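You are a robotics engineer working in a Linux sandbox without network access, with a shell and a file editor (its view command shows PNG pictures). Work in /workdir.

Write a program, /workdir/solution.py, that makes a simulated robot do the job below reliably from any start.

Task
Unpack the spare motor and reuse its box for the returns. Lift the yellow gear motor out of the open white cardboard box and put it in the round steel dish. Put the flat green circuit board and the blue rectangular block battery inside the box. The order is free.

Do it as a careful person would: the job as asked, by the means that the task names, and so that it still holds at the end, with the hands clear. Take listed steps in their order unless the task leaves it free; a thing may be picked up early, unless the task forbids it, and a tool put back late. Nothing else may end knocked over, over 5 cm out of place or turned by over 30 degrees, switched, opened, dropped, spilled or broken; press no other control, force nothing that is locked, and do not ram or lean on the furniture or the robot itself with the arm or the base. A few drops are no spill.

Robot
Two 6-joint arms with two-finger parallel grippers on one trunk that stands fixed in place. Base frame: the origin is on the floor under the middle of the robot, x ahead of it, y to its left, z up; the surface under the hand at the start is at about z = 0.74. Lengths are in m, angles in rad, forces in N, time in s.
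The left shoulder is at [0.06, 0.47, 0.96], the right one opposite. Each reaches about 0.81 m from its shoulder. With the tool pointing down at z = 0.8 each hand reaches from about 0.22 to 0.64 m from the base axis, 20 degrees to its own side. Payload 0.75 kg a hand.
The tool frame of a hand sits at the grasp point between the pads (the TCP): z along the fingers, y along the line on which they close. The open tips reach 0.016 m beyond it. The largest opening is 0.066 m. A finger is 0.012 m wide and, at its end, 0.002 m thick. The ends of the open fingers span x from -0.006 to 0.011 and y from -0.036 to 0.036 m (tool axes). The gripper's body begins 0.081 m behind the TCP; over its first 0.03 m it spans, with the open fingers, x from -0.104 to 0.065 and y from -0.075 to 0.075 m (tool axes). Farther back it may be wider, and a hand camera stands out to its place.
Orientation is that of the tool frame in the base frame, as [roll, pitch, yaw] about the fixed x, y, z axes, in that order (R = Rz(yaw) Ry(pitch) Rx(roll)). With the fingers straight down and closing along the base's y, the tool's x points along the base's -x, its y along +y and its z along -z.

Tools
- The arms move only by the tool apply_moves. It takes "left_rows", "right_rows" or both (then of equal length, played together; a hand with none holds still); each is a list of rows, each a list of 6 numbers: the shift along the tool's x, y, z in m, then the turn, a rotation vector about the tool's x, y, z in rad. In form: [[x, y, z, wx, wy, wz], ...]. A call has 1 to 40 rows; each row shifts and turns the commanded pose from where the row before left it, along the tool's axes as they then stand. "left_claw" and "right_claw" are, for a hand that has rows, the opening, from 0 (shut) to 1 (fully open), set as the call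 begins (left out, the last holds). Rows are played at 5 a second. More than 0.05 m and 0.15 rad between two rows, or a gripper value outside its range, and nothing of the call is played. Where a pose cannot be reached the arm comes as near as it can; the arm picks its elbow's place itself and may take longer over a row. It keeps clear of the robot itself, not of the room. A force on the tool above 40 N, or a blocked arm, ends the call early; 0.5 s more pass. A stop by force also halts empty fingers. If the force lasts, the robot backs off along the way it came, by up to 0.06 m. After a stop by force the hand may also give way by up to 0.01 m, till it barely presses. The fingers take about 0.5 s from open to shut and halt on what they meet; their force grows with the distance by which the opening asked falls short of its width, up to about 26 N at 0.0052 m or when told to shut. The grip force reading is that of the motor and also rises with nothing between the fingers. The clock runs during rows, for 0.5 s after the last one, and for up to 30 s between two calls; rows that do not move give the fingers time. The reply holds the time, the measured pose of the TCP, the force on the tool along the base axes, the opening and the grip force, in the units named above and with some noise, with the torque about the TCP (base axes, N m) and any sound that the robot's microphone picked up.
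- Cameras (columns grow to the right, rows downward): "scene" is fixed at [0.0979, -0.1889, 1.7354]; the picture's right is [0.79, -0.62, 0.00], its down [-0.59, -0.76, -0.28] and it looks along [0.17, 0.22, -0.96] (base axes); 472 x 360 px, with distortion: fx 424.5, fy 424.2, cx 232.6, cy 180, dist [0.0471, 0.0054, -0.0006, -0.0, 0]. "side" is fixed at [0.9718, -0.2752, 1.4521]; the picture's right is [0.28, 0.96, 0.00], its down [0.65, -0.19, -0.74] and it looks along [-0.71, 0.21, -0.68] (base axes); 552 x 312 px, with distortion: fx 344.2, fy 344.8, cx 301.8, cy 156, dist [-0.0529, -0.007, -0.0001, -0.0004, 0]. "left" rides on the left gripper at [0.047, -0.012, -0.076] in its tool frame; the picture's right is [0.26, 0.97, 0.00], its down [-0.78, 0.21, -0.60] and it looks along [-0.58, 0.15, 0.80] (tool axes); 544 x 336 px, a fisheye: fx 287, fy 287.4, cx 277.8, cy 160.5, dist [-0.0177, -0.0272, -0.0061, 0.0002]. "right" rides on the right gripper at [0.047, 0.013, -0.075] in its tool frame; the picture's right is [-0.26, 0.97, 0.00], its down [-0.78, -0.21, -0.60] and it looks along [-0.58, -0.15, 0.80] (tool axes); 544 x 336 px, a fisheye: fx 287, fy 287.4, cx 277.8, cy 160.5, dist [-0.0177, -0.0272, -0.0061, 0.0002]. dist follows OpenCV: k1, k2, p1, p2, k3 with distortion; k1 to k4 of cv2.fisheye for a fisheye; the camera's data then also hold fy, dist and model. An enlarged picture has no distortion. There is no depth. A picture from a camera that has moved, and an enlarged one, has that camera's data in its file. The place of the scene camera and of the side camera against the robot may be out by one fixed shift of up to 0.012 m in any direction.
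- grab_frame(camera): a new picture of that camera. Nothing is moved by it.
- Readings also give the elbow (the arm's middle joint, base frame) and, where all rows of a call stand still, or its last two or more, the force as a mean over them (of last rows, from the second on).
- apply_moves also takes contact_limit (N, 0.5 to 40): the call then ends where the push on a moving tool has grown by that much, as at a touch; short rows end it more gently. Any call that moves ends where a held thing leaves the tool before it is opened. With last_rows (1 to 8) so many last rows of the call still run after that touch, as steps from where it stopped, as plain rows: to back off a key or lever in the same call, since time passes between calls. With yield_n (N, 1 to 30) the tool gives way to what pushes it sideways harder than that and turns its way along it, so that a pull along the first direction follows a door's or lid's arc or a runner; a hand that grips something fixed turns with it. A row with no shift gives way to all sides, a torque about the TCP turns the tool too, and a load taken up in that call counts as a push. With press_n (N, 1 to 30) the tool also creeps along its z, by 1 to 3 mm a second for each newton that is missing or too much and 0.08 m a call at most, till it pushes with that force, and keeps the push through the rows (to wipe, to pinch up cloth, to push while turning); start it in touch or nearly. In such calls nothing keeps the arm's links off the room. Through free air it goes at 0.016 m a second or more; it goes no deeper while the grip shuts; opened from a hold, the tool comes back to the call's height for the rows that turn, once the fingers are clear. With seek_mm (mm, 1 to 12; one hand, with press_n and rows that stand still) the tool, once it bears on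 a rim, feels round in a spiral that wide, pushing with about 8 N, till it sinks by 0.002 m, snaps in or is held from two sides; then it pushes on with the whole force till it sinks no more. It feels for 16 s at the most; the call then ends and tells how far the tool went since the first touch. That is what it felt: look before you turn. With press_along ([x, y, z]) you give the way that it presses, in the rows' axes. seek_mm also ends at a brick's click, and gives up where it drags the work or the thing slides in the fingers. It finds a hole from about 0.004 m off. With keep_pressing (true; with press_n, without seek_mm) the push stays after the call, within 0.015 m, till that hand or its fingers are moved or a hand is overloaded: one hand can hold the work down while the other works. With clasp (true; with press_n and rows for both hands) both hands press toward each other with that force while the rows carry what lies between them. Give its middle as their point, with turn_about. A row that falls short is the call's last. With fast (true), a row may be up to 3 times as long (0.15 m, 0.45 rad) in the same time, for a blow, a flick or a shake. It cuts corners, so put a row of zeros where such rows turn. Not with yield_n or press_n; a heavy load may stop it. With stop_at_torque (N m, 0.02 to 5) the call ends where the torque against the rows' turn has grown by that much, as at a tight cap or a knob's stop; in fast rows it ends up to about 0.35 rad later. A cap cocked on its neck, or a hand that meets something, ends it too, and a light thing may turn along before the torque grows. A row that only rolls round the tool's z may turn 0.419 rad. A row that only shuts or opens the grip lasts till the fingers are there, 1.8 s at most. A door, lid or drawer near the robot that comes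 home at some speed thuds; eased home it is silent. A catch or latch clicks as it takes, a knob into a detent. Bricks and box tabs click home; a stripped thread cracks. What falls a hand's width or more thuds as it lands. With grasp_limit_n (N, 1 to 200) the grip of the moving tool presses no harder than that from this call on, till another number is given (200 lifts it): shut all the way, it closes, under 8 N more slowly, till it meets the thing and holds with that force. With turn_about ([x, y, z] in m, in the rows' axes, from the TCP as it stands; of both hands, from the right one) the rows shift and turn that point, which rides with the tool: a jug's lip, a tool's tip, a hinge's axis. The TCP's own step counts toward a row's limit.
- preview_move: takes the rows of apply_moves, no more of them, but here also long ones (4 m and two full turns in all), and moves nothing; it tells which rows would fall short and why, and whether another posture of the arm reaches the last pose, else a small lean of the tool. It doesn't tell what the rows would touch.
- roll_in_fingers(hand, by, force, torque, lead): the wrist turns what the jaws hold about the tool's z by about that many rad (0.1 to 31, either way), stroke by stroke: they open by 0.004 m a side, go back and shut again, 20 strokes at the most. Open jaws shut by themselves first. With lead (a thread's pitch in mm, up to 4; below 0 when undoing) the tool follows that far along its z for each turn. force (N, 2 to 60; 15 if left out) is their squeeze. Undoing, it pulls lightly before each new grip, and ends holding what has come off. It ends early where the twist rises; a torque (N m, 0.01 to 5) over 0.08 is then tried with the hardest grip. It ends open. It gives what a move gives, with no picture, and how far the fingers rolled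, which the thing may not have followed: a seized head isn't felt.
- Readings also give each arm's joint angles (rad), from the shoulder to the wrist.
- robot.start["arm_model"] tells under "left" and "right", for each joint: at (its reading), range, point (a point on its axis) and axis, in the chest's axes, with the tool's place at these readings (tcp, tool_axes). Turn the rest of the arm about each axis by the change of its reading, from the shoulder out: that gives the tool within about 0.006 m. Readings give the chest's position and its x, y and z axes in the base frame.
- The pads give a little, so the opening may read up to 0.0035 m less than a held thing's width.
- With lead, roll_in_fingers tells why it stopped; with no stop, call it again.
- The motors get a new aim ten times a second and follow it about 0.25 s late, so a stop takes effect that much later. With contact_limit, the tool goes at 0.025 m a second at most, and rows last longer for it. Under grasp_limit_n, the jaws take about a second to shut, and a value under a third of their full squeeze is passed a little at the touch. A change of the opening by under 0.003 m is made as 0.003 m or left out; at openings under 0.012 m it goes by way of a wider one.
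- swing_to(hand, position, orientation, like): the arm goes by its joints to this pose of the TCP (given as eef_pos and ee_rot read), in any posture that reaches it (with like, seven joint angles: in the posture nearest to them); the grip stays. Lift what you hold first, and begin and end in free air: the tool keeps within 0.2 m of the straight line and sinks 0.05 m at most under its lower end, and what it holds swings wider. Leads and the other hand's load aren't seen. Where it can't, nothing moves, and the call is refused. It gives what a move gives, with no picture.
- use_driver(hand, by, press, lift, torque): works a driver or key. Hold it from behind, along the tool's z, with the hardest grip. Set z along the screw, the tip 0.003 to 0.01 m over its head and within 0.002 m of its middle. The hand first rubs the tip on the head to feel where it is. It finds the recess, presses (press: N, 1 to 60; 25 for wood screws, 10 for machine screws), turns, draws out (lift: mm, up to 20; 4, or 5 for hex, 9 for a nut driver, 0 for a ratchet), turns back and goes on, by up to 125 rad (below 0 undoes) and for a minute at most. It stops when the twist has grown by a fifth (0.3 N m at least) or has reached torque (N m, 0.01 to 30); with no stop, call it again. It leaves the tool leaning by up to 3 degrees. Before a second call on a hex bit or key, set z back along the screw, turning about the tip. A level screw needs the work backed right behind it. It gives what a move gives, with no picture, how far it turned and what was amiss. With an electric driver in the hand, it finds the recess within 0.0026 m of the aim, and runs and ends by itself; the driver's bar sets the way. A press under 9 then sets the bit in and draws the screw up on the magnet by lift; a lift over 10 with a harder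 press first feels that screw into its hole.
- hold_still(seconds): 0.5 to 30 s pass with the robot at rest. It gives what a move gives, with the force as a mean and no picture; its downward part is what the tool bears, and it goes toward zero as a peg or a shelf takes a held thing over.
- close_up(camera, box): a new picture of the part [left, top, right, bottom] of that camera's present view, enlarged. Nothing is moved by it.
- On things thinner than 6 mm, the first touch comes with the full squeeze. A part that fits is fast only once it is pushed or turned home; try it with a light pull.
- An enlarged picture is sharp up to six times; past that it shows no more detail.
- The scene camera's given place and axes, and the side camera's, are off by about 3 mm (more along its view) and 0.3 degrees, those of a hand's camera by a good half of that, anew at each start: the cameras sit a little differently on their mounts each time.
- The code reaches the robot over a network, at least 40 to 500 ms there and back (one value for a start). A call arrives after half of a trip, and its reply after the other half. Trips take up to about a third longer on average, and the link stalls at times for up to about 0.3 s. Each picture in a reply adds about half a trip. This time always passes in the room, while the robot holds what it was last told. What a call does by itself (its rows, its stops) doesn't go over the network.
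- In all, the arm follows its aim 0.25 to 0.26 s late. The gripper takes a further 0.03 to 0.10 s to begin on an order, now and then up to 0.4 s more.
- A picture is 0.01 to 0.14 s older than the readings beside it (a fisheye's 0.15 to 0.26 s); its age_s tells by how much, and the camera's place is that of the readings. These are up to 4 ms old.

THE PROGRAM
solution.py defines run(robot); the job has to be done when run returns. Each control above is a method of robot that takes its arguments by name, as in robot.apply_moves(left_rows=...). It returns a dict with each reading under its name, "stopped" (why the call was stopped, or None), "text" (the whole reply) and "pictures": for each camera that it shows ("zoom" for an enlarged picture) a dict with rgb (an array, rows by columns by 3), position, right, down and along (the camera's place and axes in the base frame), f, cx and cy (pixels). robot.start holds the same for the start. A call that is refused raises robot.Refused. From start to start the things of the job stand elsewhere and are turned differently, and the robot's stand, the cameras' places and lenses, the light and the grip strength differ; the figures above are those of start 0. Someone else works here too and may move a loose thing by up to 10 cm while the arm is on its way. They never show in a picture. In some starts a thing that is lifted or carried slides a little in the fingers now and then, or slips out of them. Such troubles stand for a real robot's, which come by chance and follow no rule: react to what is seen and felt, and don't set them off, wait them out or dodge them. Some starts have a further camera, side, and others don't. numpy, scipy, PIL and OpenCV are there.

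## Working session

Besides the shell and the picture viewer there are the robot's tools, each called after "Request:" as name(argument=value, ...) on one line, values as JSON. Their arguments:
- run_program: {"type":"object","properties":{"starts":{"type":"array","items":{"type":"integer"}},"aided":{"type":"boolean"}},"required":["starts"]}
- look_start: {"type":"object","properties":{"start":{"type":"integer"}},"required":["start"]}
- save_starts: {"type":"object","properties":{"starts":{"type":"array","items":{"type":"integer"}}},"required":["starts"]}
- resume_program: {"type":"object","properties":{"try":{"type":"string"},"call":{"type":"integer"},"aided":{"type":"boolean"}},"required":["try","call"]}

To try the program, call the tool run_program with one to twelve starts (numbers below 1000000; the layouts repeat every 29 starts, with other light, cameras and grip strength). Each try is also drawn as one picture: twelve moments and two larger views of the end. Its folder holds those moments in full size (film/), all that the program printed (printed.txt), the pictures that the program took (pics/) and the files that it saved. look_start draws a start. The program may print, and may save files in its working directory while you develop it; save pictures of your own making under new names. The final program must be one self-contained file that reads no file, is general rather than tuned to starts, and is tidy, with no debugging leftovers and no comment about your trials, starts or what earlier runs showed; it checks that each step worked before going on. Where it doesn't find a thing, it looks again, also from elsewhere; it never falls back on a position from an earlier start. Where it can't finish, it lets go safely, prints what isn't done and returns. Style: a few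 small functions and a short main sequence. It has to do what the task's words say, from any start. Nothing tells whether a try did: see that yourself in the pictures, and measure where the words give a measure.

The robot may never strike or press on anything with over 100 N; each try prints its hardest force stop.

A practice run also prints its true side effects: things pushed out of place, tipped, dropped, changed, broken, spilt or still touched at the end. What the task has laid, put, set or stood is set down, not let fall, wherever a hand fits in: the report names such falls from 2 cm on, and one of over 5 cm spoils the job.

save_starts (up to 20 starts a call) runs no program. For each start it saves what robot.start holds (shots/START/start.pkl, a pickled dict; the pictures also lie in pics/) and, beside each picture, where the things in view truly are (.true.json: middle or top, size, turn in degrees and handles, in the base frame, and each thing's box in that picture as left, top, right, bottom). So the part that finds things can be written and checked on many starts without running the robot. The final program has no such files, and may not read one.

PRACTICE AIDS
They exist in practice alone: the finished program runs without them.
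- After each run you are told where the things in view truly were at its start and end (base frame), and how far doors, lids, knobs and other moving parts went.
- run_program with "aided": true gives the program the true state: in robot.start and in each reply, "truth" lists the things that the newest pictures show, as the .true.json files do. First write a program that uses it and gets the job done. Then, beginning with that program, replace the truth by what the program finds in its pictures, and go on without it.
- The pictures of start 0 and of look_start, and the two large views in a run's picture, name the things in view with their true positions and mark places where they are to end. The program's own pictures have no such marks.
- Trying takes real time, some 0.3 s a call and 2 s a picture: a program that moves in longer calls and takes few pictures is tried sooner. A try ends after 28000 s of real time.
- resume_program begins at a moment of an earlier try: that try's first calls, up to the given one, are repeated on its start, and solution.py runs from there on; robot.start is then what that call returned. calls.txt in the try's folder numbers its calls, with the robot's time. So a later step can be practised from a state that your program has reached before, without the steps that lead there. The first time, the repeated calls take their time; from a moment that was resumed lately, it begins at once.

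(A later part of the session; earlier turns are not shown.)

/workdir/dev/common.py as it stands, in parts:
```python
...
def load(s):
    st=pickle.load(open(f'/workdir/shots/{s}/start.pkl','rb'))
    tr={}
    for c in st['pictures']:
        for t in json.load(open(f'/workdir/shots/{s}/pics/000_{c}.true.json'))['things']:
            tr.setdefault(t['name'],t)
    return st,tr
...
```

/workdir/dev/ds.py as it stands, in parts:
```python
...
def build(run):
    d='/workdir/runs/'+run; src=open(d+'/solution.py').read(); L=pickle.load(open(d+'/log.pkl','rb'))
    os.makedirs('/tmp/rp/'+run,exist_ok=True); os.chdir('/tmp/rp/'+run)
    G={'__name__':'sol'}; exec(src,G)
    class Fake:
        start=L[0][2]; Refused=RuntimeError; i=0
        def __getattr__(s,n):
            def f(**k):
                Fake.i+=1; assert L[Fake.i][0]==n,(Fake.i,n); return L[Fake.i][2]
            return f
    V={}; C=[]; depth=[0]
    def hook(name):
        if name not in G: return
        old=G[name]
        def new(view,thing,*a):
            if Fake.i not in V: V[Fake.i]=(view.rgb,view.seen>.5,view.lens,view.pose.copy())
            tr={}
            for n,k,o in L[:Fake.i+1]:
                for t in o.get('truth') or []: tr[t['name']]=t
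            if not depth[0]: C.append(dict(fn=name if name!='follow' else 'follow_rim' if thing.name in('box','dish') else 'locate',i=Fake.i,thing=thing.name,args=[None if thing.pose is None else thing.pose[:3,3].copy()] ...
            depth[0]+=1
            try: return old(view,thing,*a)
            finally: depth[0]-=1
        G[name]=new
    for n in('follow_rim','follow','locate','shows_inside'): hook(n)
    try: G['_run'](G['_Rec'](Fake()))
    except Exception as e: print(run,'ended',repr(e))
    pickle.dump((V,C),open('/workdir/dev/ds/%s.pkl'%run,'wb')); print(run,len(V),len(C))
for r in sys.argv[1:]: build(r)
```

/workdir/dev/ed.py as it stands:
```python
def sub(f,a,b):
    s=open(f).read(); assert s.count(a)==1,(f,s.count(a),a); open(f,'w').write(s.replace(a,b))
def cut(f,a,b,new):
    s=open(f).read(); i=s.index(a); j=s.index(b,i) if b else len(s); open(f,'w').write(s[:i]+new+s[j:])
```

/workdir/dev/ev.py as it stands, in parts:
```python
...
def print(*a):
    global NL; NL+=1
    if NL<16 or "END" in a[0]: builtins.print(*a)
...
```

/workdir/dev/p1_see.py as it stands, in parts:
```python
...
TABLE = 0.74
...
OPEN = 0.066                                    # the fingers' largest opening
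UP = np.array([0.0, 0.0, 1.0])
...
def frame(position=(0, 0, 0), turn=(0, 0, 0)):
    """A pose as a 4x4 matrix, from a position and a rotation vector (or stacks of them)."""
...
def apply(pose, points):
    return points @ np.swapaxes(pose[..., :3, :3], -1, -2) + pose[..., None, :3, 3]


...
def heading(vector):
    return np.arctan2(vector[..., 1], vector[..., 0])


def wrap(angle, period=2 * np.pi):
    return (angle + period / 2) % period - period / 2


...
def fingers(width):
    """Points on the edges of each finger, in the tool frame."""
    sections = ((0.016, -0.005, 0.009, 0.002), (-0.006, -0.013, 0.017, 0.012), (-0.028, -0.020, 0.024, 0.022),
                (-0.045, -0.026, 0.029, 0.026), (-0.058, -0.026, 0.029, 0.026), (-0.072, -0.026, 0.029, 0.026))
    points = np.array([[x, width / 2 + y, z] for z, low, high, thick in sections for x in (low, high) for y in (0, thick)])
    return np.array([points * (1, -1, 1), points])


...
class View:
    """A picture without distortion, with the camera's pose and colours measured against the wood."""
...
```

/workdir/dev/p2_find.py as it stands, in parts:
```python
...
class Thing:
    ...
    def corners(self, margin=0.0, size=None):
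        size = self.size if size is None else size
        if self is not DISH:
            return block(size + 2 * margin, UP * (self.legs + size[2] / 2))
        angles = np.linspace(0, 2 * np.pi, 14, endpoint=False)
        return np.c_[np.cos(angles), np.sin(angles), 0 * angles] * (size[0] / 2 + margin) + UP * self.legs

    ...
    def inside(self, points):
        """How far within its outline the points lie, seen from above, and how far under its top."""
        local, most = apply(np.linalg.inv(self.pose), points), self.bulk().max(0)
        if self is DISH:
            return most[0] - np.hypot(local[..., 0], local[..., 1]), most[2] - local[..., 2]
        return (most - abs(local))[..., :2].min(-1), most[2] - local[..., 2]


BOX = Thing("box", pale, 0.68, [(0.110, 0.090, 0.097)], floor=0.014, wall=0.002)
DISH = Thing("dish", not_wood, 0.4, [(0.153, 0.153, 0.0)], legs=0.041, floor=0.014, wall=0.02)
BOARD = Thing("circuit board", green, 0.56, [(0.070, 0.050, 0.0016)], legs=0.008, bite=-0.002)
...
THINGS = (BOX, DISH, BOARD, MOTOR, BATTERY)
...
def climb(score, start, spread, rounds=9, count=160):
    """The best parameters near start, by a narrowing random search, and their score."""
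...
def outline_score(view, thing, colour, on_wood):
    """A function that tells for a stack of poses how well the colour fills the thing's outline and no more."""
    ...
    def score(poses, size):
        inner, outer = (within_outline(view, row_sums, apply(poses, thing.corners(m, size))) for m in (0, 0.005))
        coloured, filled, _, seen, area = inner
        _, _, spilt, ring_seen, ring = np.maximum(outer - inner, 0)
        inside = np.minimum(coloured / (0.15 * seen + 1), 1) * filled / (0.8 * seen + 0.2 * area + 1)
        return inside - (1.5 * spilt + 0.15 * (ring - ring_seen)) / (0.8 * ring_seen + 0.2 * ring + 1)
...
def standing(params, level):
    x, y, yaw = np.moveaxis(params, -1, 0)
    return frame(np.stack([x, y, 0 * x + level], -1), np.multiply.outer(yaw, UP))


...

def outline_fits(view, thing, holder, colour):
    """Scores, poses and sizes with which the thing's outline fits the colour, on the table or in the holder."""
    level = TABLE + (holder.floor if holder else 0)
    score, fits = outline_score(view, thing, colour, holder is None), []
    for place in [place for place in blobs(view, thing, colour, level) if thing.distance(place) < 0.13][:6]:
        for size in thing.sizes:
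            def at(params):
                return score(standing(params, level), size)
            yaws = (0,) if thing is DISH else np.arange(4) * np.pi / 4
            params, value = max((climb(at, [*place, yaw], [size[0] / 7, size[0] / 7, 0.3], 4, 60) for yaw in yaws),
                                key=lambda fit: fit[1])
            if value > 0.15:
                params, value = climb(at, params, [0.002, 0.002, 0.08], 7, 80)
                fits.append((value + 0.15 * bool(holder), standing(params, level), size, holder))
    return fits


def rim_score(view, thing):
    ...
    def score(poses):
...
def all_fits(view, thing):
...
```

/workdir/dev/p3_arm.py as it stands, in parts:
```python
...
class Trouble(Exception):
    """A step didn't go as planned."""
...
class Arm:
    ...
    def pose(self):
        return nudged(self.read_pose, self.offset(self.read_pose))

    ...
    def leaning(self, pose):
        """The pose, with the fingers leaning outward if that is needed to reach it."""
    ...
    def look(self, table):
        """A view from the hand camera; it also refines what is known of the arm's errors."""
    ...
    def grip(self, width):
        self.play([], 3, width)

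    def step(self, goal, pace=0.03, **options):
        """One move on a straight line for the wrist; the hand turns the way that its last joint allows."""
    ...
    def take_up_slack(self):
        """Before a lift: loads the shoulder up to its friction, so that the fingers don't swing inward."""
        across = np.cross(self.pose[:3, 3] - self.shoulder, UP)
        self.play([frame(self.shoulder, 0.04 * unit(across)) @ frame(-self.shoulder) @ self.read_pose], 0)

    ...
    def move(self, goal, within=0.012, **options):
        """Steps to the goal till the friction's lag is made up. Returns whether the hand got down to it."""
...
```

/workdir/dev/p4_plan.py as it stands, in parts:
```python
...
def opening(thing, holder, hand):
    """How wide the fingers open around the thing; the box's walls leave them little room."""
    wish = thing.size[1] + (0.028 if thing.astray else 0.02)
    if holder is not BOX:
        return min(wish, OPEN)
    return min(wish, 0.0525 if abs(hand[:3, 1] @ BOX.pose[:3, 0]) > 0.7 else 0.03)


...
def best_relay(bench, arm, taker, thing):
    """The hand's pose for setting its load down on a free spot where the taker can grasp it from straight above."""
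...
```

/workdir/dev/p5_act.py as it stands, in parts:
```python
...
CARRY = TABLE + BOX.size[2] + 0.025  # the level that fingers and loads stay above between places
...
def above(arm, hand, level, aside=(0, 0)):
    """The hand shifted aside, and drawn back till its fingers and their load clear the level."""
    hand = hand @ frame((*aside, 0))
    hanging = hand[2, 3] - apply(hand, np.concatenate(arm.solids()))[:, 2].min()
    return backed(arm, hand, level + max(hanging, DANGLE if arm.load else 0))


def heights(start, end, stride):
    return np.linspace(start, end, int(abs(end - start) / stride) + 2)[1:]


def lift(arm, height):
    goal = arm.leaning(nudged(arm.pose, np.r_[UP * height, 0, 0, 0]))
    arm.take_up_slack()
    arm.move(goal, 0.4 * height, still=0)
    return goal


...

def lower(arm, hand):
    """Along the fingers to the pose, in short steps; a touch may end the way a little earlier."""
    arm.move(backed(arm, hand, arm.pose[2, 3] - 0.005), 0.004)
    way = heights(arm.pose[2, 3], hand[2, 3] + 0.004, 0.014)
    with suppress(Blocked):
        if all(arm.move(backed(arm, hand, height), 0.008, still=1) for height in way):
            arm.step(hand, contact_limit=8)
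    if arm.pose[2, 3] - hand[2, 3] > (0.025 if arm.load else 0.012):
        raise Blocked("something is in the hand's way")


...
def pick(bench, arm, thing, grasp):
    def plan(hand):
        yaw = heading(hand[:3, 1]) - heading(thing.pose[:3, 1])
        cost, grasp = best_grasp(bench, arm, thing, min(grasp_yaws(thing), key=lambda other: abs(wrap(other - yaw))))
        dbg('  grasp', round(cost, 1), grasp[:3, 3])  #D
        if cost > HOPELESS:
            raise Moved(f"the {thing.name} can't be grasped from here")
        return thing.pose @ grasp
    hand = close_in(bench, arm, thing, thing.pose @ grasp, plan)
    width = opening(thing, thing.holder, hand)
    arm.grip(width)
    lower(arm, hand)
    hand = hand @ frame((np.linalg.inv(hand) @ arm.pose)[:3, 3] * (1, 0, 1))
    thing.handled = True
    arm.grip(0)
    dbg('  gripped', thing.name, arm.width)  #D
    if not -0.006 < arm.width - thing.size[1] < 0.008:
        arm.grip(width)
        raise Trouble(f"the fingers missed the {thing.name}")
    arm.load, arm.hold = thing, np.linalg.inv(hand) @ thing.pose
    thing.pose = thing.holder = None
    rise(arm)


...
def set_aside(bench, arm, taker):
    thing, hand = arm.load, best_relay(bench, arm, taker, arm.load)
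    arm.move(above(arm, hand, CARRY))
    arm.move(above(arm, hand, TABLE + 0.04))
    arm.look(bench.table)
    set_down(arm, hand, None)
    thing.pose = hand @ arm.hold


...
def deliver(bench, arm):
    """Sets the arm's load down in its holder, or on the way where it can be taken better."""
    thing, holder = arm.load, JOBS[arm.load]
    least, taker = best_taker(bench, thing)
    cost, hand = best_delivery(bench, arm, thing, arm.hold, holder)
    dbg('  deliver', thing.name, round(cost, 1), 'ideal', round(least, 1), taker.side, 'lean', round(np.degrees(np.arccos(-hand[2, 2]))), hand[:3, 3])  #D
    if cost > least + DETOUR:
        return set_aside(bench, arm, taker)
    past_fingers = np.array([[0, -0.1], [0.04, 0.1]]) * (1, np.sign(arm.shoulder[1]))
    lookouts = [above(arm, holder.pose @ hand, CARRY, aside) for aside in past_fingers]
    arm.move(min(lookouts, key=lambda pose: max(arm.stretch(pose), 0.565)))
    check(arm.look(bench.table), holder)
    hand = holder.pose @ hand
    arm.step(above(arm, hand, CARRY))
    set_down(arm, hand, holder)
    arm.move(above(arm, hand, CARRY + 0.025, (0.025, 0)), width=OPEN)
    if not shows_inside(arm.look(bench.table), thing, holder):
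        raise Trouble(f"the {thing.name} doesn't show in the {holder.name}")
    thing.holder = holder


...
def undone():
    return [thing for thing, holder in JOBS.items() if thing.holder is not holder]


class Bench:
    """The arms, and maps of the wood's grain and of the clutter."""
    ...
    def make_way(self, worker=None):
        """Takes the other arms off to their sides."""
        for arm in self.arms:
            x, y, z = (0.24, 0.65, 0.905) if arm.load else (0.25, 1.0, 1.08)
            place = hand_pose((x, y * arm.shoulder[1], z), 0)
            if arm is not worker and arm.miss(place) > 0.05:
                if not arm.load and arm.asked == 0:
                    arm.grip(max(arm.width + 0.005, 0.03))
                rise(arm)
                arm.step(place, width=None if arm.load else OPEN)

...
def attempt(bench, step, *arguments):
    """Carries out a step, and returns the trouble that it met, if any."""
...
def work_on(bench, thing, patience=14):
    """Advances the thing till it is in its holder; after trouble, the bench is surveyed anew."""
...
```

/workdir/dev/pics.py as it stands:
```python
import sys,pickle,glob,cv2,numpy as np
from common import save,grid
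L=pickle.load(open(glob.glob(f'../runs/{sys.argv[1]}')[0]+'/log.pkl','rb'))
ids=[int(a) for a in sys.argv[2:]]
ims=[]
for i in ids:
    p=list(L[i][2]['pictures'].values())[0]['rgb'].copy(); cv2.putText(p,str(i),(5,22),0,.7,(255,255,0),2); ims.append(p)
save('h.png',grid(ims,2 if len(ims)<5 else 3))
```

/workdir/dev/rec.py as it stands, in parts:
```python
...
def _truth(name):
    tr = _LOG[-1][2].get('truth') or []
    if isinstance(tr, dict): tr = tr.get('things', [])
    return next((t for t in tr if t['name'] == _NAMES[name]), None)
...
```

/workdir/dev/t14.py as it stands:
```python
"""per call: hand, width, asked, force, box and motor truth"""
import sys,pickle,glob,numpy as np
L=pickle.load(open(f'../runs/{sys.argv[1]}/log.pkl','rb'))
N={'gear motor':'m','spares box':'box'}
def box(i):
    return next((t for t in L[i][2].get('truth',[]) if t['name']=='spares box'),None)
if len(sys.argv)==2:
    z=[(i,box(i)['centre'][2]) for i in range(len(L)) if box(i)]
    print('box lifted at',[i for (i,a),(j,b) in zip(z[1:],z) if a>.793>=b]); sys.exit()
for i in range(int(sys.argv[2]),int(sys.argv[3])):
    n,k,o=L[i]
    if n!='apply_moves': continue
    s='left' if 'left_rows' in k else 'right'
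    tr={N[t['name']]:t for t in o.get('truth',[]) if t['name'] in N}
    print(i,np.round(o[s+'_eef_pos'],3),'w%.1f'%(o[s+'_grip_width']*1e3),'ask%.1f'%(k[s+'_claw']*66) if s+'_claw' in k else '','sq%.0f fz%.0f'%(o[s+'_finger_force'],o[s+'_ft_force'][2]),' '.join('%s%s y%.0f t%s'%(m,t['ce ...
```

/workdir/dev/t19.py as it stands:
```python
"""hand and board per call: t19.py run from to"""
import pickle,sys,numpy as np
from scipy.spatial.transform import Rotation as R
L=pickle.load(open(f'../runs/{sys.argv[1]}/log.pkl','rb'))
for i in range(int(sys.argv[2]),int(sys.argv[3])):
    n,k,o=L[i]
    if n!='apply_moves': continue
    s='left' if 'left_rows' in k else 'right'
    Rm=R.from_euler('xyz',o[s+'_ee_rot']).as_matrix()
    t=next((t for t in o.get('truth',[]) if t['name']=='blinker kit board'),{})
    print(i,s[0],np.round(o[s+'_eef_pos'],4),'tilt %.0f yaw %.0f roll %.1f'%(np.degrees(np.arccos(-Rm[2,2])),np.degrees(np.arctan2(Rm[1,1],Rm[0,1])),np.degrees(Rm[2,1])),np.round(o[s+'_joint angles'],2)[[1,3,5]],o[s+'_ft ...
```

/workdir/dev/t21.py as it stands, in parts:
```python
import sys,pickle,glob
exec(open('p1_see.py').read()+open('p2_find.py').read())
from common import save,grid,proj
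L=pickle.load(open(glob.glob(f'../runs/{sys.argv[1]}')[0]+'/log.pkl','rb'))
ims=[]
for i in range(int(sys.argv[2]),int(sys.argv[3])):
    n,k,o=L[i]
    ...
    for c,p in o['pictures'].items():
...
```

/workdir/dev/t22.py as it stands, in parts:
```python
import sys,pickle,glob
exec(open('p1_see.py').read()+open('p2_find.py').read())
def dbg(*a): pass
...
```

```bash
cd /workdir/dev; python3 t14.py 041_start156 36 71 | cut -c1-220 | awk 'NR<8 || NR>20'; python3 pics.py 041_start156 54 56; sed -n '/gripped circuit/,/TROUBLE 107/p' ../runs/041_start159/dbg.txt | cut -c1-150 | head -12; python3 t19.py 041_start159 99 108 | cut -c1-200
```

```text
36 [ 0.371 -0.028  0.778] w43.0  sq0 fz4 m[0.373, -0.022, 0.766] y33 t0 box[0.37, -0.022, 0.788] y33 t0 
37 [ 0.371 -0.028  0.777] w27.0 ask0.0 sq28 fz4 m[0.372, -0.023, 0.766] y34 t0 box[0.37, -0.022, 0.788] y33 t0 
38 [ 0.371 -0.029  0.777] w27.0  sq29 fz-6 m[0.372, -0.024, 0.766] y34 t0 box[0.37, -0.022, 0.788] y33 t0 
39 [ 0.371 -0.028  0.801] w27.0  sq29 fz-8 m[0.372, -0.023, 0.789] y33 t0 box[0.37, -0.022, 0.788] y33 t0 
40 [ 0.367 -0.024  0.836] w28.2  sq0 fz-8 m[0.37, -0.018, 0.811] y33 t16 box[0.37, -0.022, 0.788] y33 t0 
41 [ 0.367 -0.024  0.842] w0.0  sq20 fz-2 m[0.338, -0.033, 0.754] y33 t0 box[0.37, -0.022, 0.788] y33 t0 STOP
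42 [ 0.367 -0.024  0.842] w30.1 ask30.0 sq0 fz-1 m[0.338, -0.033, 0.754] y33 t0 box[0.37, -0.022, 0.788] y33 t0 
64 [ 0.351 -0.022  0.802] w49.9  sq0 fz4 m[0.338, -0.033, 0.754] y33 t0 box[0.37, -0.022, 0.788] y33 t0 
65 [ 0.349 -0.024  0.789] w49.9  sq0 fz5 m[0.335, -0.035, 0.754] y34 t0 box[0.367, -0.023, 0.789] y34 t0 
66 [ 0.346 -0.025  0.776] w49.9  sq0 fz8 m[0.332, -0.037, 0.754] y34 t0 box[0.364, -0.025, 0.788] y34 t0 
67 [ 0.346 -0.026  0.776] w49.9  sq0 fz1 m[0.332, -0.038, 0.754] y34 t0 box[0.364, -0.026, 0.788] y34 t0 STOP
68 [ 0.346 -0.026  0.776] w0.0 ask0.0 sq22 fz-0 m[0.332, -0.038, 0.754] y34 t0 box[0.364, -0.026, 0.788] y34 t0 
69 [ 0.346 -0.025  0.776] w50.2 ask50.5 sq0 fz0 m[0.33, -0.039, 0.754] y35 t0 box[0.364, -0.026, 0.789] y34 t0 
70 [ 0.347 -0.026  0.778] w50.2  sq0 fz-8 m[0.331, -0.04, 0.757] y35 t0 box[0.365, -0.027, 0.791] y34 t0 
  gripped circuit board 0.049
      103 left to [0.576 0.068 0.784] miss [ 1.2 -2.8 -0.5 -0.4 -0.5 -0.1] [25.0, -14.6, -9.0] 0.0492 0.576
      104 left to [0.568 0.091 0.817] miss [-0.7 -0.4 -0.8  0.1 -0.2 -0.2] [23.1, -13.4, -8.5] 0.0488 0.558
      105 left to [0.561 0.114 0.849] miss [ 0.8  0.6  0.8 -0.2  0.3  0.3] [20.7, -11.6, -6.3] 0.0488 0.542
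      106 left to [0.554 0.138 0.882] miss [ 0.3  0.8  1.1 -0.1 -0.2 -0.1] [20.0, -9.7, -4.1] 0.0488 0.53
  call 107 stopped in row 2 (left hand): the held thing left the tool; the commanded pose is now the measured one ['heard: thud', 'stopped in row 2 (l
TROUBLE 107 the circuit board slipped out of the fingers
99 l [0.5756 0.0734 0.755 ] tilt 35 yaw 13 roll -1.8 [1.12 0.86 0.85] [-22.2, 13.9, 6.6] [0.58, 0.06, 0.746] -75.0 0  
100 l [0.5803 0.0707 0.7549] tilt 35 yaw 13 roll -1.2 [1.13 0.83 0.84] [-22.3, 14.3, 7.3] [0.58, 0.06, 0.746] -75.0 0  
101 l [0.5806 0.069  0.7547] tilt 35 yaw 13 roll -0.9 [1.14 0.83 0.84] [-13.7, 8.1, 6.5] [0.582, 0.059, 0.746] -75.0 0  
102 l [0.5802 0.0688 0.7542] tilt 35 yaw 14 roll -1.1 [1.14 0.82 0.84] [5.8, -2.8, -6.4] [0.581, 0.059, 0.746] -74.0 0  
103 l [0.5819 0.0664 0.7789] tilt 36 yaw 13 roll -0.5 [1.09 0.83 0.86] [25.0, -14.6, -9.0] [0.583, 0.058, 0.764] -73.0 16  
104 l [0.5724 0.0916 0.8114] tilt 35 yaw 13 roll -0.7 [0.95 1.01 0.86] [23.1, -13.4, -8.5] [0.574, 0.083, 0.796] -73.0 16  
105 l [0.5664 0.1154 0.8456] tilt 35 yaw 14 roll -1.3 [0.83 1.12 0.88] [20.7, -11.6, -6.3] [0.568, 0.107, 0.83] -73.0 16  
106 l [0.5584 0.1386 0.8784] tilt 36 yaw 13 roll -0.9 [0.72 1.22 0.91] [20.0, -9.7, -4.1] [0.56, 0.131, 0.862] -73.0 16  
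107 l [0.5499 0.1596 0.9102] tilt 35 yaw 13 roll -1.2 [0.62 1.28 0.96] [-3.6, 1.3, -1.7] [0.554, 0.237, 0.758] 72.0 20  STOP
```

View /workdir/dev/h.png

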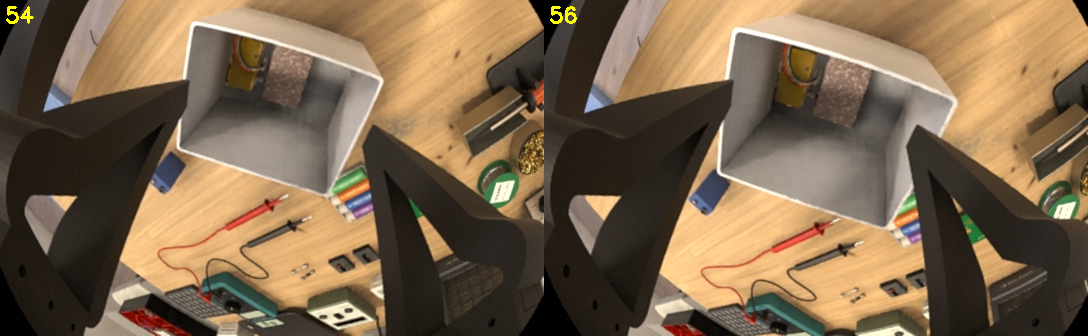

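```bash
cd /workdir/dev; cat drop.py drop2.py dr.sh
```

```text
# ---- development: lets each thing go once on its way, to try the recovery
_dropped, _deliver = set(), deliver
def deliver(bench, arm):
    thing = arm.load
    if thing not in _dropped:
        _dropped.add(thing)
        part = (0.5, 0.0, 0.25)[int(bench.robot.start['left_eef_pos'][0] * 1e4 + len(_dropped)) % 3] if thing is not MOTOR else 0.55
        goal = arm.pose.copy(); goal[:2, 3] += part * (JOBS[thing].pose[:2, 3] - goal[:2, 3])
        arm.move(arm.leaning(goal)); arm.load = None
        arm.grip(arm.width + 0.006); arm.grip(0)
        dbg('DROPPED', thing.name, _truth(thing.name))
        raise Trouble('test drop')
    return _deliver(bench, arm)


# ---- development: lets the motor fall back into the box a few times, to try the recovery
_deliver, _n = deliver, [0]
_rng = None
def deliver(bench, arm):
    global _rng
    _rng = _rng or np.random.default_rng(int(bench.robot.start['left_eef_pos'][0] * 1e4))
    thing = arm.load
    dbg('LIFTED', _n[0], arm.width)
    if _n[0] < 3:
        _n[0] += 1
        yaw = heading(arm.pose[:3, 1]) - np.pi / 2 + _rng.uniform(-1.2, 1.2)
        goal = hand_pose(np.r_[BOX.pose[:2, 3] + _rng.normal(0, 0.004, 2), arm.pose[2, 3]], yaw, _rng.uniform(0, 0.4))
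        arm.move(arm.leaning(goal), 0.004); arm.move(arm.leaning(nudged(goal, np.r_[0, 0, -0.035, 0, 0, 0])), 0.004); arm.load = None
        arm.grip(arm.width + 0.006); arm.grip(0)
        arm.look(bench.table)
        m, b = _truth('motor'), _truth('box')
        if m and b:
            a = np.radians(b['yaw']); d = (np.array(m['centre']) - b['centre'])[:2] * 1e3
            dbg('DROPPED', 'along %.0f across %.0f z %.3f askew %.0f tilt %s' % (d @ [np.cos(a), np.sin(a)], d @ [-np.sin(a), np.cos(a)], m['centre'][2], np.degrees(wrap(np.radians(m['yaw']) - a, np.pi)), m['tilt']))
        raise Trouble('test drop')
    return _deliver(bench, arm)
def _run(robot):
    bench = Bench(robot)
    work_on(bench, MOTOR, 13)
    attempt(bench, Bench.make_way)
#!/bin/sh
cd /workdir/runs; for d in $1*; do echo "== $d $(cd ../dev; python3 t14.py $d)"; grep "DROPPED\|TROUBLE\|gripped\|LIFTED" $d/dbg.txt | grep -v "test drop" | cut -c1-75 | sed 's/TROUBLE/T/; s/stopped in row .* hand): the force.*/FORCE/; s/something is in the hand.s way/blocked/; s/the motor lies otherwise than it did/moved/; s/the motor slipped out of the fingers/slip/; s/the fingers missed the motor/miss/; s/  gripped motor/g/; s/LIFTED \(.\).*/UP\1/' | tr '\n' ';' | sed 's/DROPPED/\n  DROP/g'; echo; done
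```

```bash
cd /workdir/dev; python3 t21.py 041_start159 108 175; sed -n '/TROUBLE 107/,$p' ../runs/041_start159/dbg.txt | grep 'TROUBLE\|ways circ\|locate circ\|err circ\|pull\|grasp' | cut -c1-150 | head -36
```

```text
TROUBLE 107 the circuit board slipped out of the fingers
   locate circuit board [((0.64), [0.549, 0.239], None), ((0.27), [0.604, 0.154], None)]
      err circuit board [-4.7  1.8] 1 true [0.554, 0.237, 0.758] 72.0 20
ways circuit board [((5.6), 'left', 82), ((8.1), 'left', None), ((8.1), 'left', None)]
   locate circuit board [((0.38), [0.552, 0.238], None), ((0.36), [0.61, 0.151], None), ((0.34), [0.612, 0.15], None)]
TROUBLE 121 the circuit board doesn't show where it was
   locate circuit board [((0.63), [0.549, 0.239], None), ((0.27), [0.604, 0.154], None)]
      err circuit board [-4.7  1.8] 1 true [0.554, 0.237, 0.758] 72.0 20
ways circuit board [((8.0), 'left', None), ((8.1), 'left', None), ((8.6), 'left', 77)]
   locate circuit board [((0.42), [0.552, 0.238], None), ((0.33), [0.555, 0.25], None), ((0.23), [0.607, 0.146], None)]
      err circuit board [-2.4  1.3] -1 true [0.554, 0.237, 0.758] 72.0 20
  grasp 7.4 [ 0.0025 -0.0005  0.0149]
   locate circuit board [((0.35), [0.554, 0.248], None), ((0.21), [0.546, 0.211], None)]
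TROUBLE 136 the circuit board doesn't show where it was
   locate circuit board [((0.63), [0.549, 0.239], None), ((0.27), [0.604, 0.154], None)]
      err circuit board [-4.7  1.8] 1 true [0.554, 0.237, 0.758] 72.0 20
ways circuit board [((8.1), 'left', None), ((8.5), 'left', 76), ((11.0), 'left', None)]
   locate circuit board [((0.53), [0.551, 0.241], None), ((0.42), [0.556, 0.239], None)]
      err circuit board [-3.   4.3] 1 true [0.554, 0.237, 0.758] 72.0 20
  grasp 7.6 [ 0.0066 -0.0005  0.0147]
   locate circuit board [((0.5), [0.551, 0.24], None), ((0.44), [0.55, 0.241], None)]
      err circuit board [-3.   3.5] 1 true [0.554, 0.237, 0.758] 72.0 20
  grasp 7.6 [ 0.0071 -0.0005  0.0147]
TROUBLE 160 something is in the hand's way
   locate circuit board [((0.64), [0.553, 0.236], None), ((0.26), [0.604, 0.154], None)]
      err circuit board [-4.   1.7] 0 true [0.557, 0.234, 0.758] 75.0 19
ways circuit board [((7.6), 'left', -83), ((11.7), 'left', None), ((11.7), 'left', None)]
   locate circuit board [((0.45), [0.557, 0.236], None), ((0.42), [0.557, 0.236], None)]
      err circuit board [0.3 2.2] 2 true [0.557, 0.234, 0.758] 75.0 19
   locate circuit board [((0.34), [0.568, 0.247], None), ((0.32), [0.562, 0.226], None)]
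TROUBLE 181 the circuit board doesn't show where it was
   locate circuit board [((0.64), [0.553, 0.236], None), ((0.26), [0.604, 0.153], None)]
      err circuit board [-4.   1.7] 0 true [0.557, 0.234, 0.758] 75.0 19
ways circuit board [((10.7), 'left', -83), ((11.7), 'left', None), ((11.7), 'left', None)]
   locate circuit board [((0.44), [0.557, 0.237], None), ((0.41), [0.557, 0.236], None)]
      err circuit board [0.3 2.5] 2 true [0.557, 0.234, 0.758] 75.0 19
```

View /workdir/dev/h.png

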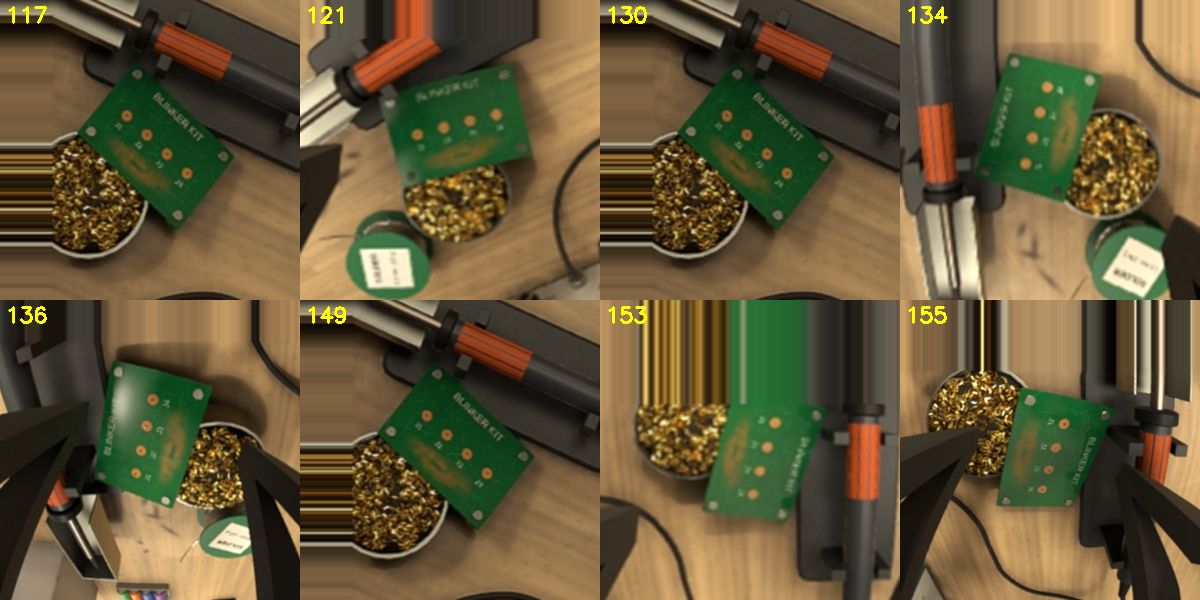

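```bash
cd /workdir/dev; python3 - <<'EOF'
from ed import *
f='p2_find.py'
sub(f,'''def outline_fits(view, thing, holder, colour):''','''def fit_tilted(view, score, pose):
    """Frees the board's height and lean, for where it has fallen on something. Returns the score and the pose."""
    ray = (view.pose[:3, 3] - pose[:3, 3]) / (view.pose[2, 3] - pose[2, 3])

    def moved(params):
        poses = frame(turn=params[:, 3:]) @ pose
        poses[:, :3, 3] = pose[:3, 3] + params[:, :3] * (1, 1, 0) + params[:, 2:3] * ray
        return poses

    def at(params):
        lowest = apply(moved(params), BOARD.corners())[..., 2].min(-1)
        unlikely = (np.maximum(abs(lowest - TABLE - 0.01) - 0.01, 0) / 0.015) ** 2 + 0.1 * (params[:, 3:5] ** 2).sum(1)
        return score(moved(params), BOARD.size) - unlikely
    starts = np.outer([0.01, 0.01, 0.01, 0.01], np.eye(6)[2]) + 0.3 * np.r_[np.eye(6)[3:5], -np.eye(6)[3:5]]
    params, value = max((climb(at, start, [0.003, 0.003, 0.008, 0.2, 0.2, 0.1], 12, 120) for start in starts), key=lambda fit: fit[1])
    return value - 0.08, moved(params[None])[0]


def outline_fits(view, thing, holder, colour):''')
sub(f,'''                fits.append((value + 0.15 * bool(holder), standing(params, level), size, holder))
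''','''                fits.append((value + 0.15 * bool(holder), standing(params, level), size, holder))
                if thing is BOARD and thing.handled and holder is None and value < 0.8:
                    fits.append(fit_tilted(view, score, fits[-1][1]) + (size, None))
''')
EOF
python3 ds.py 041_start159 >/dev/null 2>&1; cat > t23.py <<'EOF'
"""tilted fits of the board after falls: t23.py <ds>:<first call> ..."""
import sys,pickle,glob,time
exec(open('p1_see.py').read()+open('p2_find.py').read())
def dbg(*a): pass
def compare(t): pass
BOARD.handled=True
for arg in sys.argv[1:]:
    r,first,*last=arg.split(':'); V,C=pickle.load(open('ds/%s.pkl'%r.replace('s','_start'),'rb')); n=0
    b=next(c for c in C if c['state']['box'][0] is not None); sh=np.r_[b['state']['box'][0][:2,3]-b['truth']['box']['centre'][:2],0]
    for c in C:
        t=c['truth']['circuit board']
        if c['thing']!='circuit board' or c['fn']!='locate' or c['i']<int(first) or n>=int(last[0] if last else 10): continue
        n+=1; v=V[c['i']]
        for x in THINGS: x.pose,x.size=c['state'][x.name]
        t0=time.time(); F=sorted(all_fits(View(*v),BOARD),key=lambda f:-f[0]); t0=time.time()-t0
        mid=lambda p: apply(p,UP[None]*.006)[0]; ce=np.array(t['centre'])+sh
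        good=[x for x in F if np.linalg.norm(mid(x[1])[:2]-ce[:2])<.025]; bad=max([x[0] for x in F if np.linalg.norm(mid(x[1])[:2]-ce[:2])>=.035]+[0])
        s='%s %d%s bad %.2f %.1fs'%(r,c['i'],'S'*(v[0].shape[1]!=680),bad,t0)
        if good: p=good[0][1]; s+=' good %.2f err %s tilt %.0f(true %s) dir %.0f yawerr %.0f'%(good[0][0],((mid(p)-ce)*1e3).round(),np.degrees(np.arccos(min(1,p[2,2]))),t['tilt'],np.degrees(heading(p[:3,2])),np.degrees(wrap(heading(p[:3,0])-np.radians(t['yaw']),np.pi)))
        print(s,flush=True)
EOF
python3 t23.py 041s159:108:12 039s163:141:9
```

```text
041s159 119S bad 0.28 0.8s good 0.64 err [ -1.   1. -12.] tilt 0(true 20) dir 0 yawerr 1
041s159 121 bad 0.36 0.8s good 0.57 err [-2.  2.  9.] tilt 14(true 20) dir -144 yawerr 5
041s159 132S bad 0.28 0.9s good 0.63 err [ -1.   1. -12.] tilt 0(true 20) dir 0 yawerr 1
041s159 134 bad 0.23 0.8s good 0.59 err [1. 1. 2.] tilt 10(true 20) dir 98 yawerr -0
041s159 136 bad 0.18 0.5s good 0.36 err [  4.  10. -12.] tilt 0(true 20) dir 0 yawerr 86
041s159 151S bad 0.27 0.8s good 0.63 err [ -1.   1. -12.] tilt 0(true 20) dir 0 yawerr 1
041s159 153 bad 0.00 0.4s good 0.55 err [ 1. -0. -1.] tilt 6(true 20) dir 102 yawerr 1
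041s159 155 bad 0.00 0.5s good 0.59 err [ 4. -2.  8.] tilt 15(true 20) dir 111 yawerr 1
041s159 177S bad 0.27 0.8s good 0.64 err [  0.   1. -12.] tilt 0(true 19) dir 0 yawerr -0
041s159 179 bad 0.00 0.5s good 0.65 err [-2. -0.  6.] tilt 20(true 19) dir 128 yawerr -2
041s159 181 bad 0.00 0.5s good 0.53 err [ 3.  1. -1.] tilt 23(true 19) dir 145 yawerr 0
041s159 196S bad 0.26 0.8s good 0.64 err [  0.   1. -12.] tilt 0(true 19) dir 0 yawerr -0
039s163 148S bad 0.00 0.3s
039s163 150 bad 0.00 0.1s
039s163 152 bad 0.00 0.3s good 0.16 err [ 2. -0.  0.] tilt 0(true 174) dir 0 yawerr -8
039s163 154 bad 0.31 0.3s
039s163 156 bad 0.00 0.2s
039s163 158 bad 0.17 0.4s
039s163 161 bad 0.00 0.1s
039s163 163 bad 0.00 0.1s
039s163 165 bad 0.17 0.4s
```

```bash
cd /workdir/dev; python3 - <<'EOF'
from ed import *
f='p2_find.py'
sub(f,'def fit_tilted(view, score, pose):','def fit_tilted(view, colour, pose):')
sub(f,'''    ray = (view.pose[:3, 3] - pose[:3, 3]) / (view.pose[2, 3] - pose[2, 3])
''','''    score = outline_score(view, BOARD, colour, False)
    ray = (view.pose[:3, 3] - pose[:3, 3]) / (view.pose[2, 3] - pose[2, 3])
''')
sub(f,'fit_tilted(view, score, fits','fit_tilted(view, colour, fits')
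sub(f,'return value - 0.08, moved','return value - 0.15, moved')
EOF
python3 t23.py 041s159:108:16; grep -l 'DROPPED circuit' ../runs/*/dbg.txt | while read f; do echo $f $(grep 'DROPPED circuit' $f | cut -c1-20) $(grep -c . $f); done
```

```text
041s159 119S bad 0.28 1.3s good 0.79 err [2. 0. 9.] tilt 18(true 20) dir 126 yawerr 0
041s159 121 bad 0.36 1.1s good 0.75 err [-2.  2. 10.] tilt 13(true 20) dir -136 yawerr 5
041s159 132S bad 0.28 1.3s good 0.79 err [ 2.  0. 12.] tilt 19(true 20) dir 127 yawerr 0
041s159 134 bad 0.23 1.2s good 0.75 err [1. 0. 1.] tilt 10(true 20) dir 115 yawerr 1
041s159 136 bad 0.00 0.7s good 0.43 err [  2.   9. -10.] tilt 9(true 20) dir 156 yawerr -90
041s159 151S bad 0.27 1.2s good 0.78 err [1. 0. 1.] tilt 14(true 20) dir 130 yawerr 1
041s159 153 bad 0.00 0.6s good 0.67 err [ 0.  1. -9.] tilt 9(true 20) dir 134 yawerr -1
041s159 155 bad 0.00 0.7s good 0.74 err [ 5. -2.  5.] tilt 12(true 20) dir 24 yawerr 0
041s159 177S bad 0.27 1.3s good 0.78 err [2. 0. 5.] tilt 17(true 19) dir 125 yawerr -0
041s159 179 bad 0.00 0.6s good 0.78 err [-2. -0.  7.] tilt 19(true 19) dir 128 yawerr -1
041s159 181 bad 0.00 0.8s good 0.72 err [ 3.  1. -2.] tilt 25(true 19) dir 147 yawerr 0
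041s159 196S bad 0.26 1.3s good 0.78 err [1. 0. 1.] tilt 16(true 19) dir 125 yawerr -0
041s159 198 bad 0.00 0.6s good 0.78 err [-1. -0.  4.] tilt 22(true 19) dir 125 yawerr -3
041s159 200 bad 0.00 0.7s good 0.63 err [-2. -7. 14.] tilt 19(true 19) dir -43 yawerr -86
041s159 215S bad 0.27 1.3s good 0.78 err [2. 0. 5.] tilt 17(true 19) dir 125 yawerr -0
041s159 217 bad 0.00 0.6s good 0.68 err [  1.   2. -11.] tilt 6(true 19) dir 100 yawerr -0
../runs/024_start60/dbg.txt DROPPED circuit boar 346
../runs/024_start64/dbg.txt DROPPED circuit boar 531
../runs/024_start78/dbg.txt DROPPED circuit boar 286
../runs/024_start82/dbg.txt DROPPED circuit boar 303
../runs/024_start84/dbg.txt DROPPED circuit boar 815
```

```bash
cd /workdir/dev; python3 - <<'EOF'
from ed import *
f='p5_act.py'
cut(f,'def lift(arm, height):','def lower(arm, hand):','''def raised(arm, hand, height):
    """The hand taken straight up till the TCP is at this height."""
    return arm.leaning(frame(UP * (height - hand[2, 3])) @ hand)


def lift(arm, height):
    goal = raised(arm, arm.pose, arm.pose[2, 3] + height)
    arm.take_up_slack()
    arm.move(goal, 0.4 * height, still=0)
    return goal


def rise(arm):
    """Up to the carrying level: a load straight up from its place, but out of the box back along the fingers."""
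    top = above(arm, arm.pose, CARRY)[2, 3]
    if arm.pose[2, 3] < top - 0.012:
        way = raised if arm.load and not BOX.covers(arm.pose[:3, 3]) else backed
        clear = lift(arm, 0.025)
        for height in heights(clear[2, 3], max(top, clear[2, 3]), 0.04):
            arm.step(way(arm, clear, height), still=0)


''')
sub(f,'''        arm.grip(width)
        raise Trouble(f"the fingers missed''','''        raise Trouble(f"the fingers missed''')
sub(f,'''    width = opening(thing, thing.holder, hand)
    arm.grip(width)
''','''    arm.grip(opening(thing, thing.holder, hand))
''')
sub(f,'''    thing.pose = thing.holder = None
    rise(arm)
''','''    thing.pose = thing.holder = None
''')
sub(f,'''best_relay(bench, arm, taker, arm.load)
''','''best_relay(bench, arm, taker, arm.load)
    rise(arm)
''')
sub(f,'''        return set_aside(bench, arm, taker)
''','''        return set_aside(bench, arm, taker)
    rise(arm)
''')
sub(f,'''                if not arm.load and arm.asked == 0:
                    arm.grip(max(arm.width + 0.005, 0.03))
''','''                if not arm.load and arm.asked < OPEN:  # neither shut on anything nor wedged between the box's walls
                    arm.grip(arm.width + (0.008 if arm.asked == 0 else -0.005))
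''')
sub(f,'''    arm.grip(width)
    lower(arm, hand)
    push''','''    arm.grip(width)
    lower(arm, hand)
    BOARD.handled = True
    push''')
f='p2_find.py'
sub(f,'''        return (most - abs(local))[..., :2].min(-1), most[2] - local[..., 2]
''','''        return (most - abs(local))[..., :2].min(-1), most[2] - local[..., 2]

    def covers(self, place):
        return self.pose is not None and self.inside(place[None])[0][0] > 0
''')
EOF
cat > drop3.py <<'EOF'


# ---- development: lets the board fall at some point of its way, a few times, to try the recovery
_deliver, _n = deliver, [0]
_rng = None
def deliver(bench, arm):
    global _rng
    _rng = _rng or np.random.default_rng(int(bench.robot.start['left_eef_pos'][0] * 1e4))
    dbg('LIFTED', _n[0], arm.width)
    if _n[0] < 3:
        _n[0] += 1
        part = _rng.uniform(-0.5, 0.6)
        if part < 0:
            lift(arm, 0.16 + 0.2 * part)
        else:
            rise(arm); goal = arm.pose.copy(); goal[:2, 3] += part * (BOX.pose[:2, 3] - goal[:2, 3]); arm.move(arm.leaning(goal))
        arm.load = None
        arm.grip(arm.width + 0.003); arm.grip(0)
        arm.look(bench.table)
        m = _truth('circuit board')
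        dbg('DROPPED', 'part %.1f' % part, m and (m['centre'], m['tilt']))
        raise Trouble('test drop')
    return _deliver(bench, arm)
def _run(robot):
    bench = Bench(robot)
    work_on(bench, BOARD, 18)
    attempt(bench, Bench.make_way)
    dbg('LEFT', BOARD in undone())
EOF
cat > mk3.sh <<'EOF'
#!/bin/sh
cd /workdir/dev; cat p1_see.py p2_find.py p3_arm.py p4_plan.py p5_act.py rec.py $1 | sed 's/print(f"Trouble: {trouble}.")/pass/' > ../solution.py; python3 -m py_compile ../solution.py && rm -rf ../__pycache__
EOF
chmod +x mk3.sh; ./mk.sh p4_plan.py p5_act.py
```

```text
(no output)
```

Request:
run_program(starts=[156], aided=true)

```text
start 156: the program ran to its end; ended at 301 s after 198 calls; force stops 0; side effects: none; picture: runs/042_start156/film.png
truly, at the start (base frame, m): gear motor middle [0.373, -0.022, 0.766], turned 33.0 degrees; parts dish top [0.282, 0.245, 0.754], turned -71.0 degrees; blinker kit board middle [0.57, 0.015, 0.746], turned -90.0 degrees; spares box middle [0.37, -0.022, 0.788], turned 33.0 degrees; block battery middle [0.367, -0.196, 0.764], turned 0.0 degrees; steel parts dish middle [0.282, 0.245, 0.761], turned -71.0 degrees; soldering iron middle [0.506, 0.186, 0.78], turned -90.0 degrees; iron stand middle [0.505, 0.172, 0.763], turned -90.0 degrees; foam pad middle [0.37, -0.022, 0.748], turned 33.0 degrees; red probe middle [0.478, -0.165, 0.745], turned -90.0 degrees; black probe middle [0.52, -0.165, 0.745], turned -90.0 degrees; green rechargeable cell middle [0.496, -0.05, 0.748], turned -90.0 degrees; tin of brass wool middle [0.59, 0.165, 0.755], turned -90.0 degrees; orange rechargeable cell middle [0.511, -0.05, 0.748], turned -90.0 degrees; blue rechargeable cell middle [0.526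, -0.05, 0.748], turned -90.0 degrees; cell tray middle [0.52, -0.05, 0.744], turned -90.0 degrees
truly, at the end (base frame, m): gear motor middle [0.29, 0.247, 0.766], turned 46.0 degrees; parts dish top [0.282, 0.245, 0.754], turned -71.0 degrees; blinker kit board middle [0.371, -0.027, 0.756], turned -49.0 degrees; spares box middle [0.368, -0.023, 0.788], turned 33.0 degrees; block battery middle [0.356, -0.057, 0.761], turned 116.0 degrees; spares box lid middle [0.33, -0.45, 0.744], turned -90.0 degrees; microfibre cloth middle [0.339, 0.708, 0.761], its own corners [[0.384, 0.811, 0.743], [0.42, 0.695, 0.743], [0.289, 0.578, 0.743], [0.339, 0.767, 0.804]], 28% lying open; steel parts dish middle [0.282, 0.245, 0.761], turned -71.0 degrees; supply lead plug middle [0.513, 0.419, 0.768], turned -90.0 degrees; nail brush middle [0.5, 0.57, 0.757], turned -80.0 degrees; LED lamp board middle [0.505, 0.4, 0.749], turned -90.0 degrees; red test lead middle [0.49, -0.344, 0.746]; red test lead plug middle [0.56, -0.36, 0.779], turned -90.0 degrees; black test lead plug middle [0.56, -0.33, 0.779], turned -90.0 degrees
truly, parts that move: meter dial turns from 0 (shut) to 270 (open) degrees: 0 at the start, 0 to 0 on the way, 0 at the end; motor axle turns from 0 (shut) to 360 (open) degrees: -0 at the start, -0 to -0 on the way, -0 at the end; heat dial turns from 0 (shut) to 270 (open) degrees: 0 at the start, 0 to 0 on the way, 0 at the end; fan power key slides from 0 (shut) to 2 (open) mm: -0 at the start, -0 to -0 on the way, -0 at the end; station power key slides from 0 (shut) to 2 (open) mm: -0 at the start, -0 to -0 on the way, -0 at the end
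Trouble: the fingers missed the circuit board.
```

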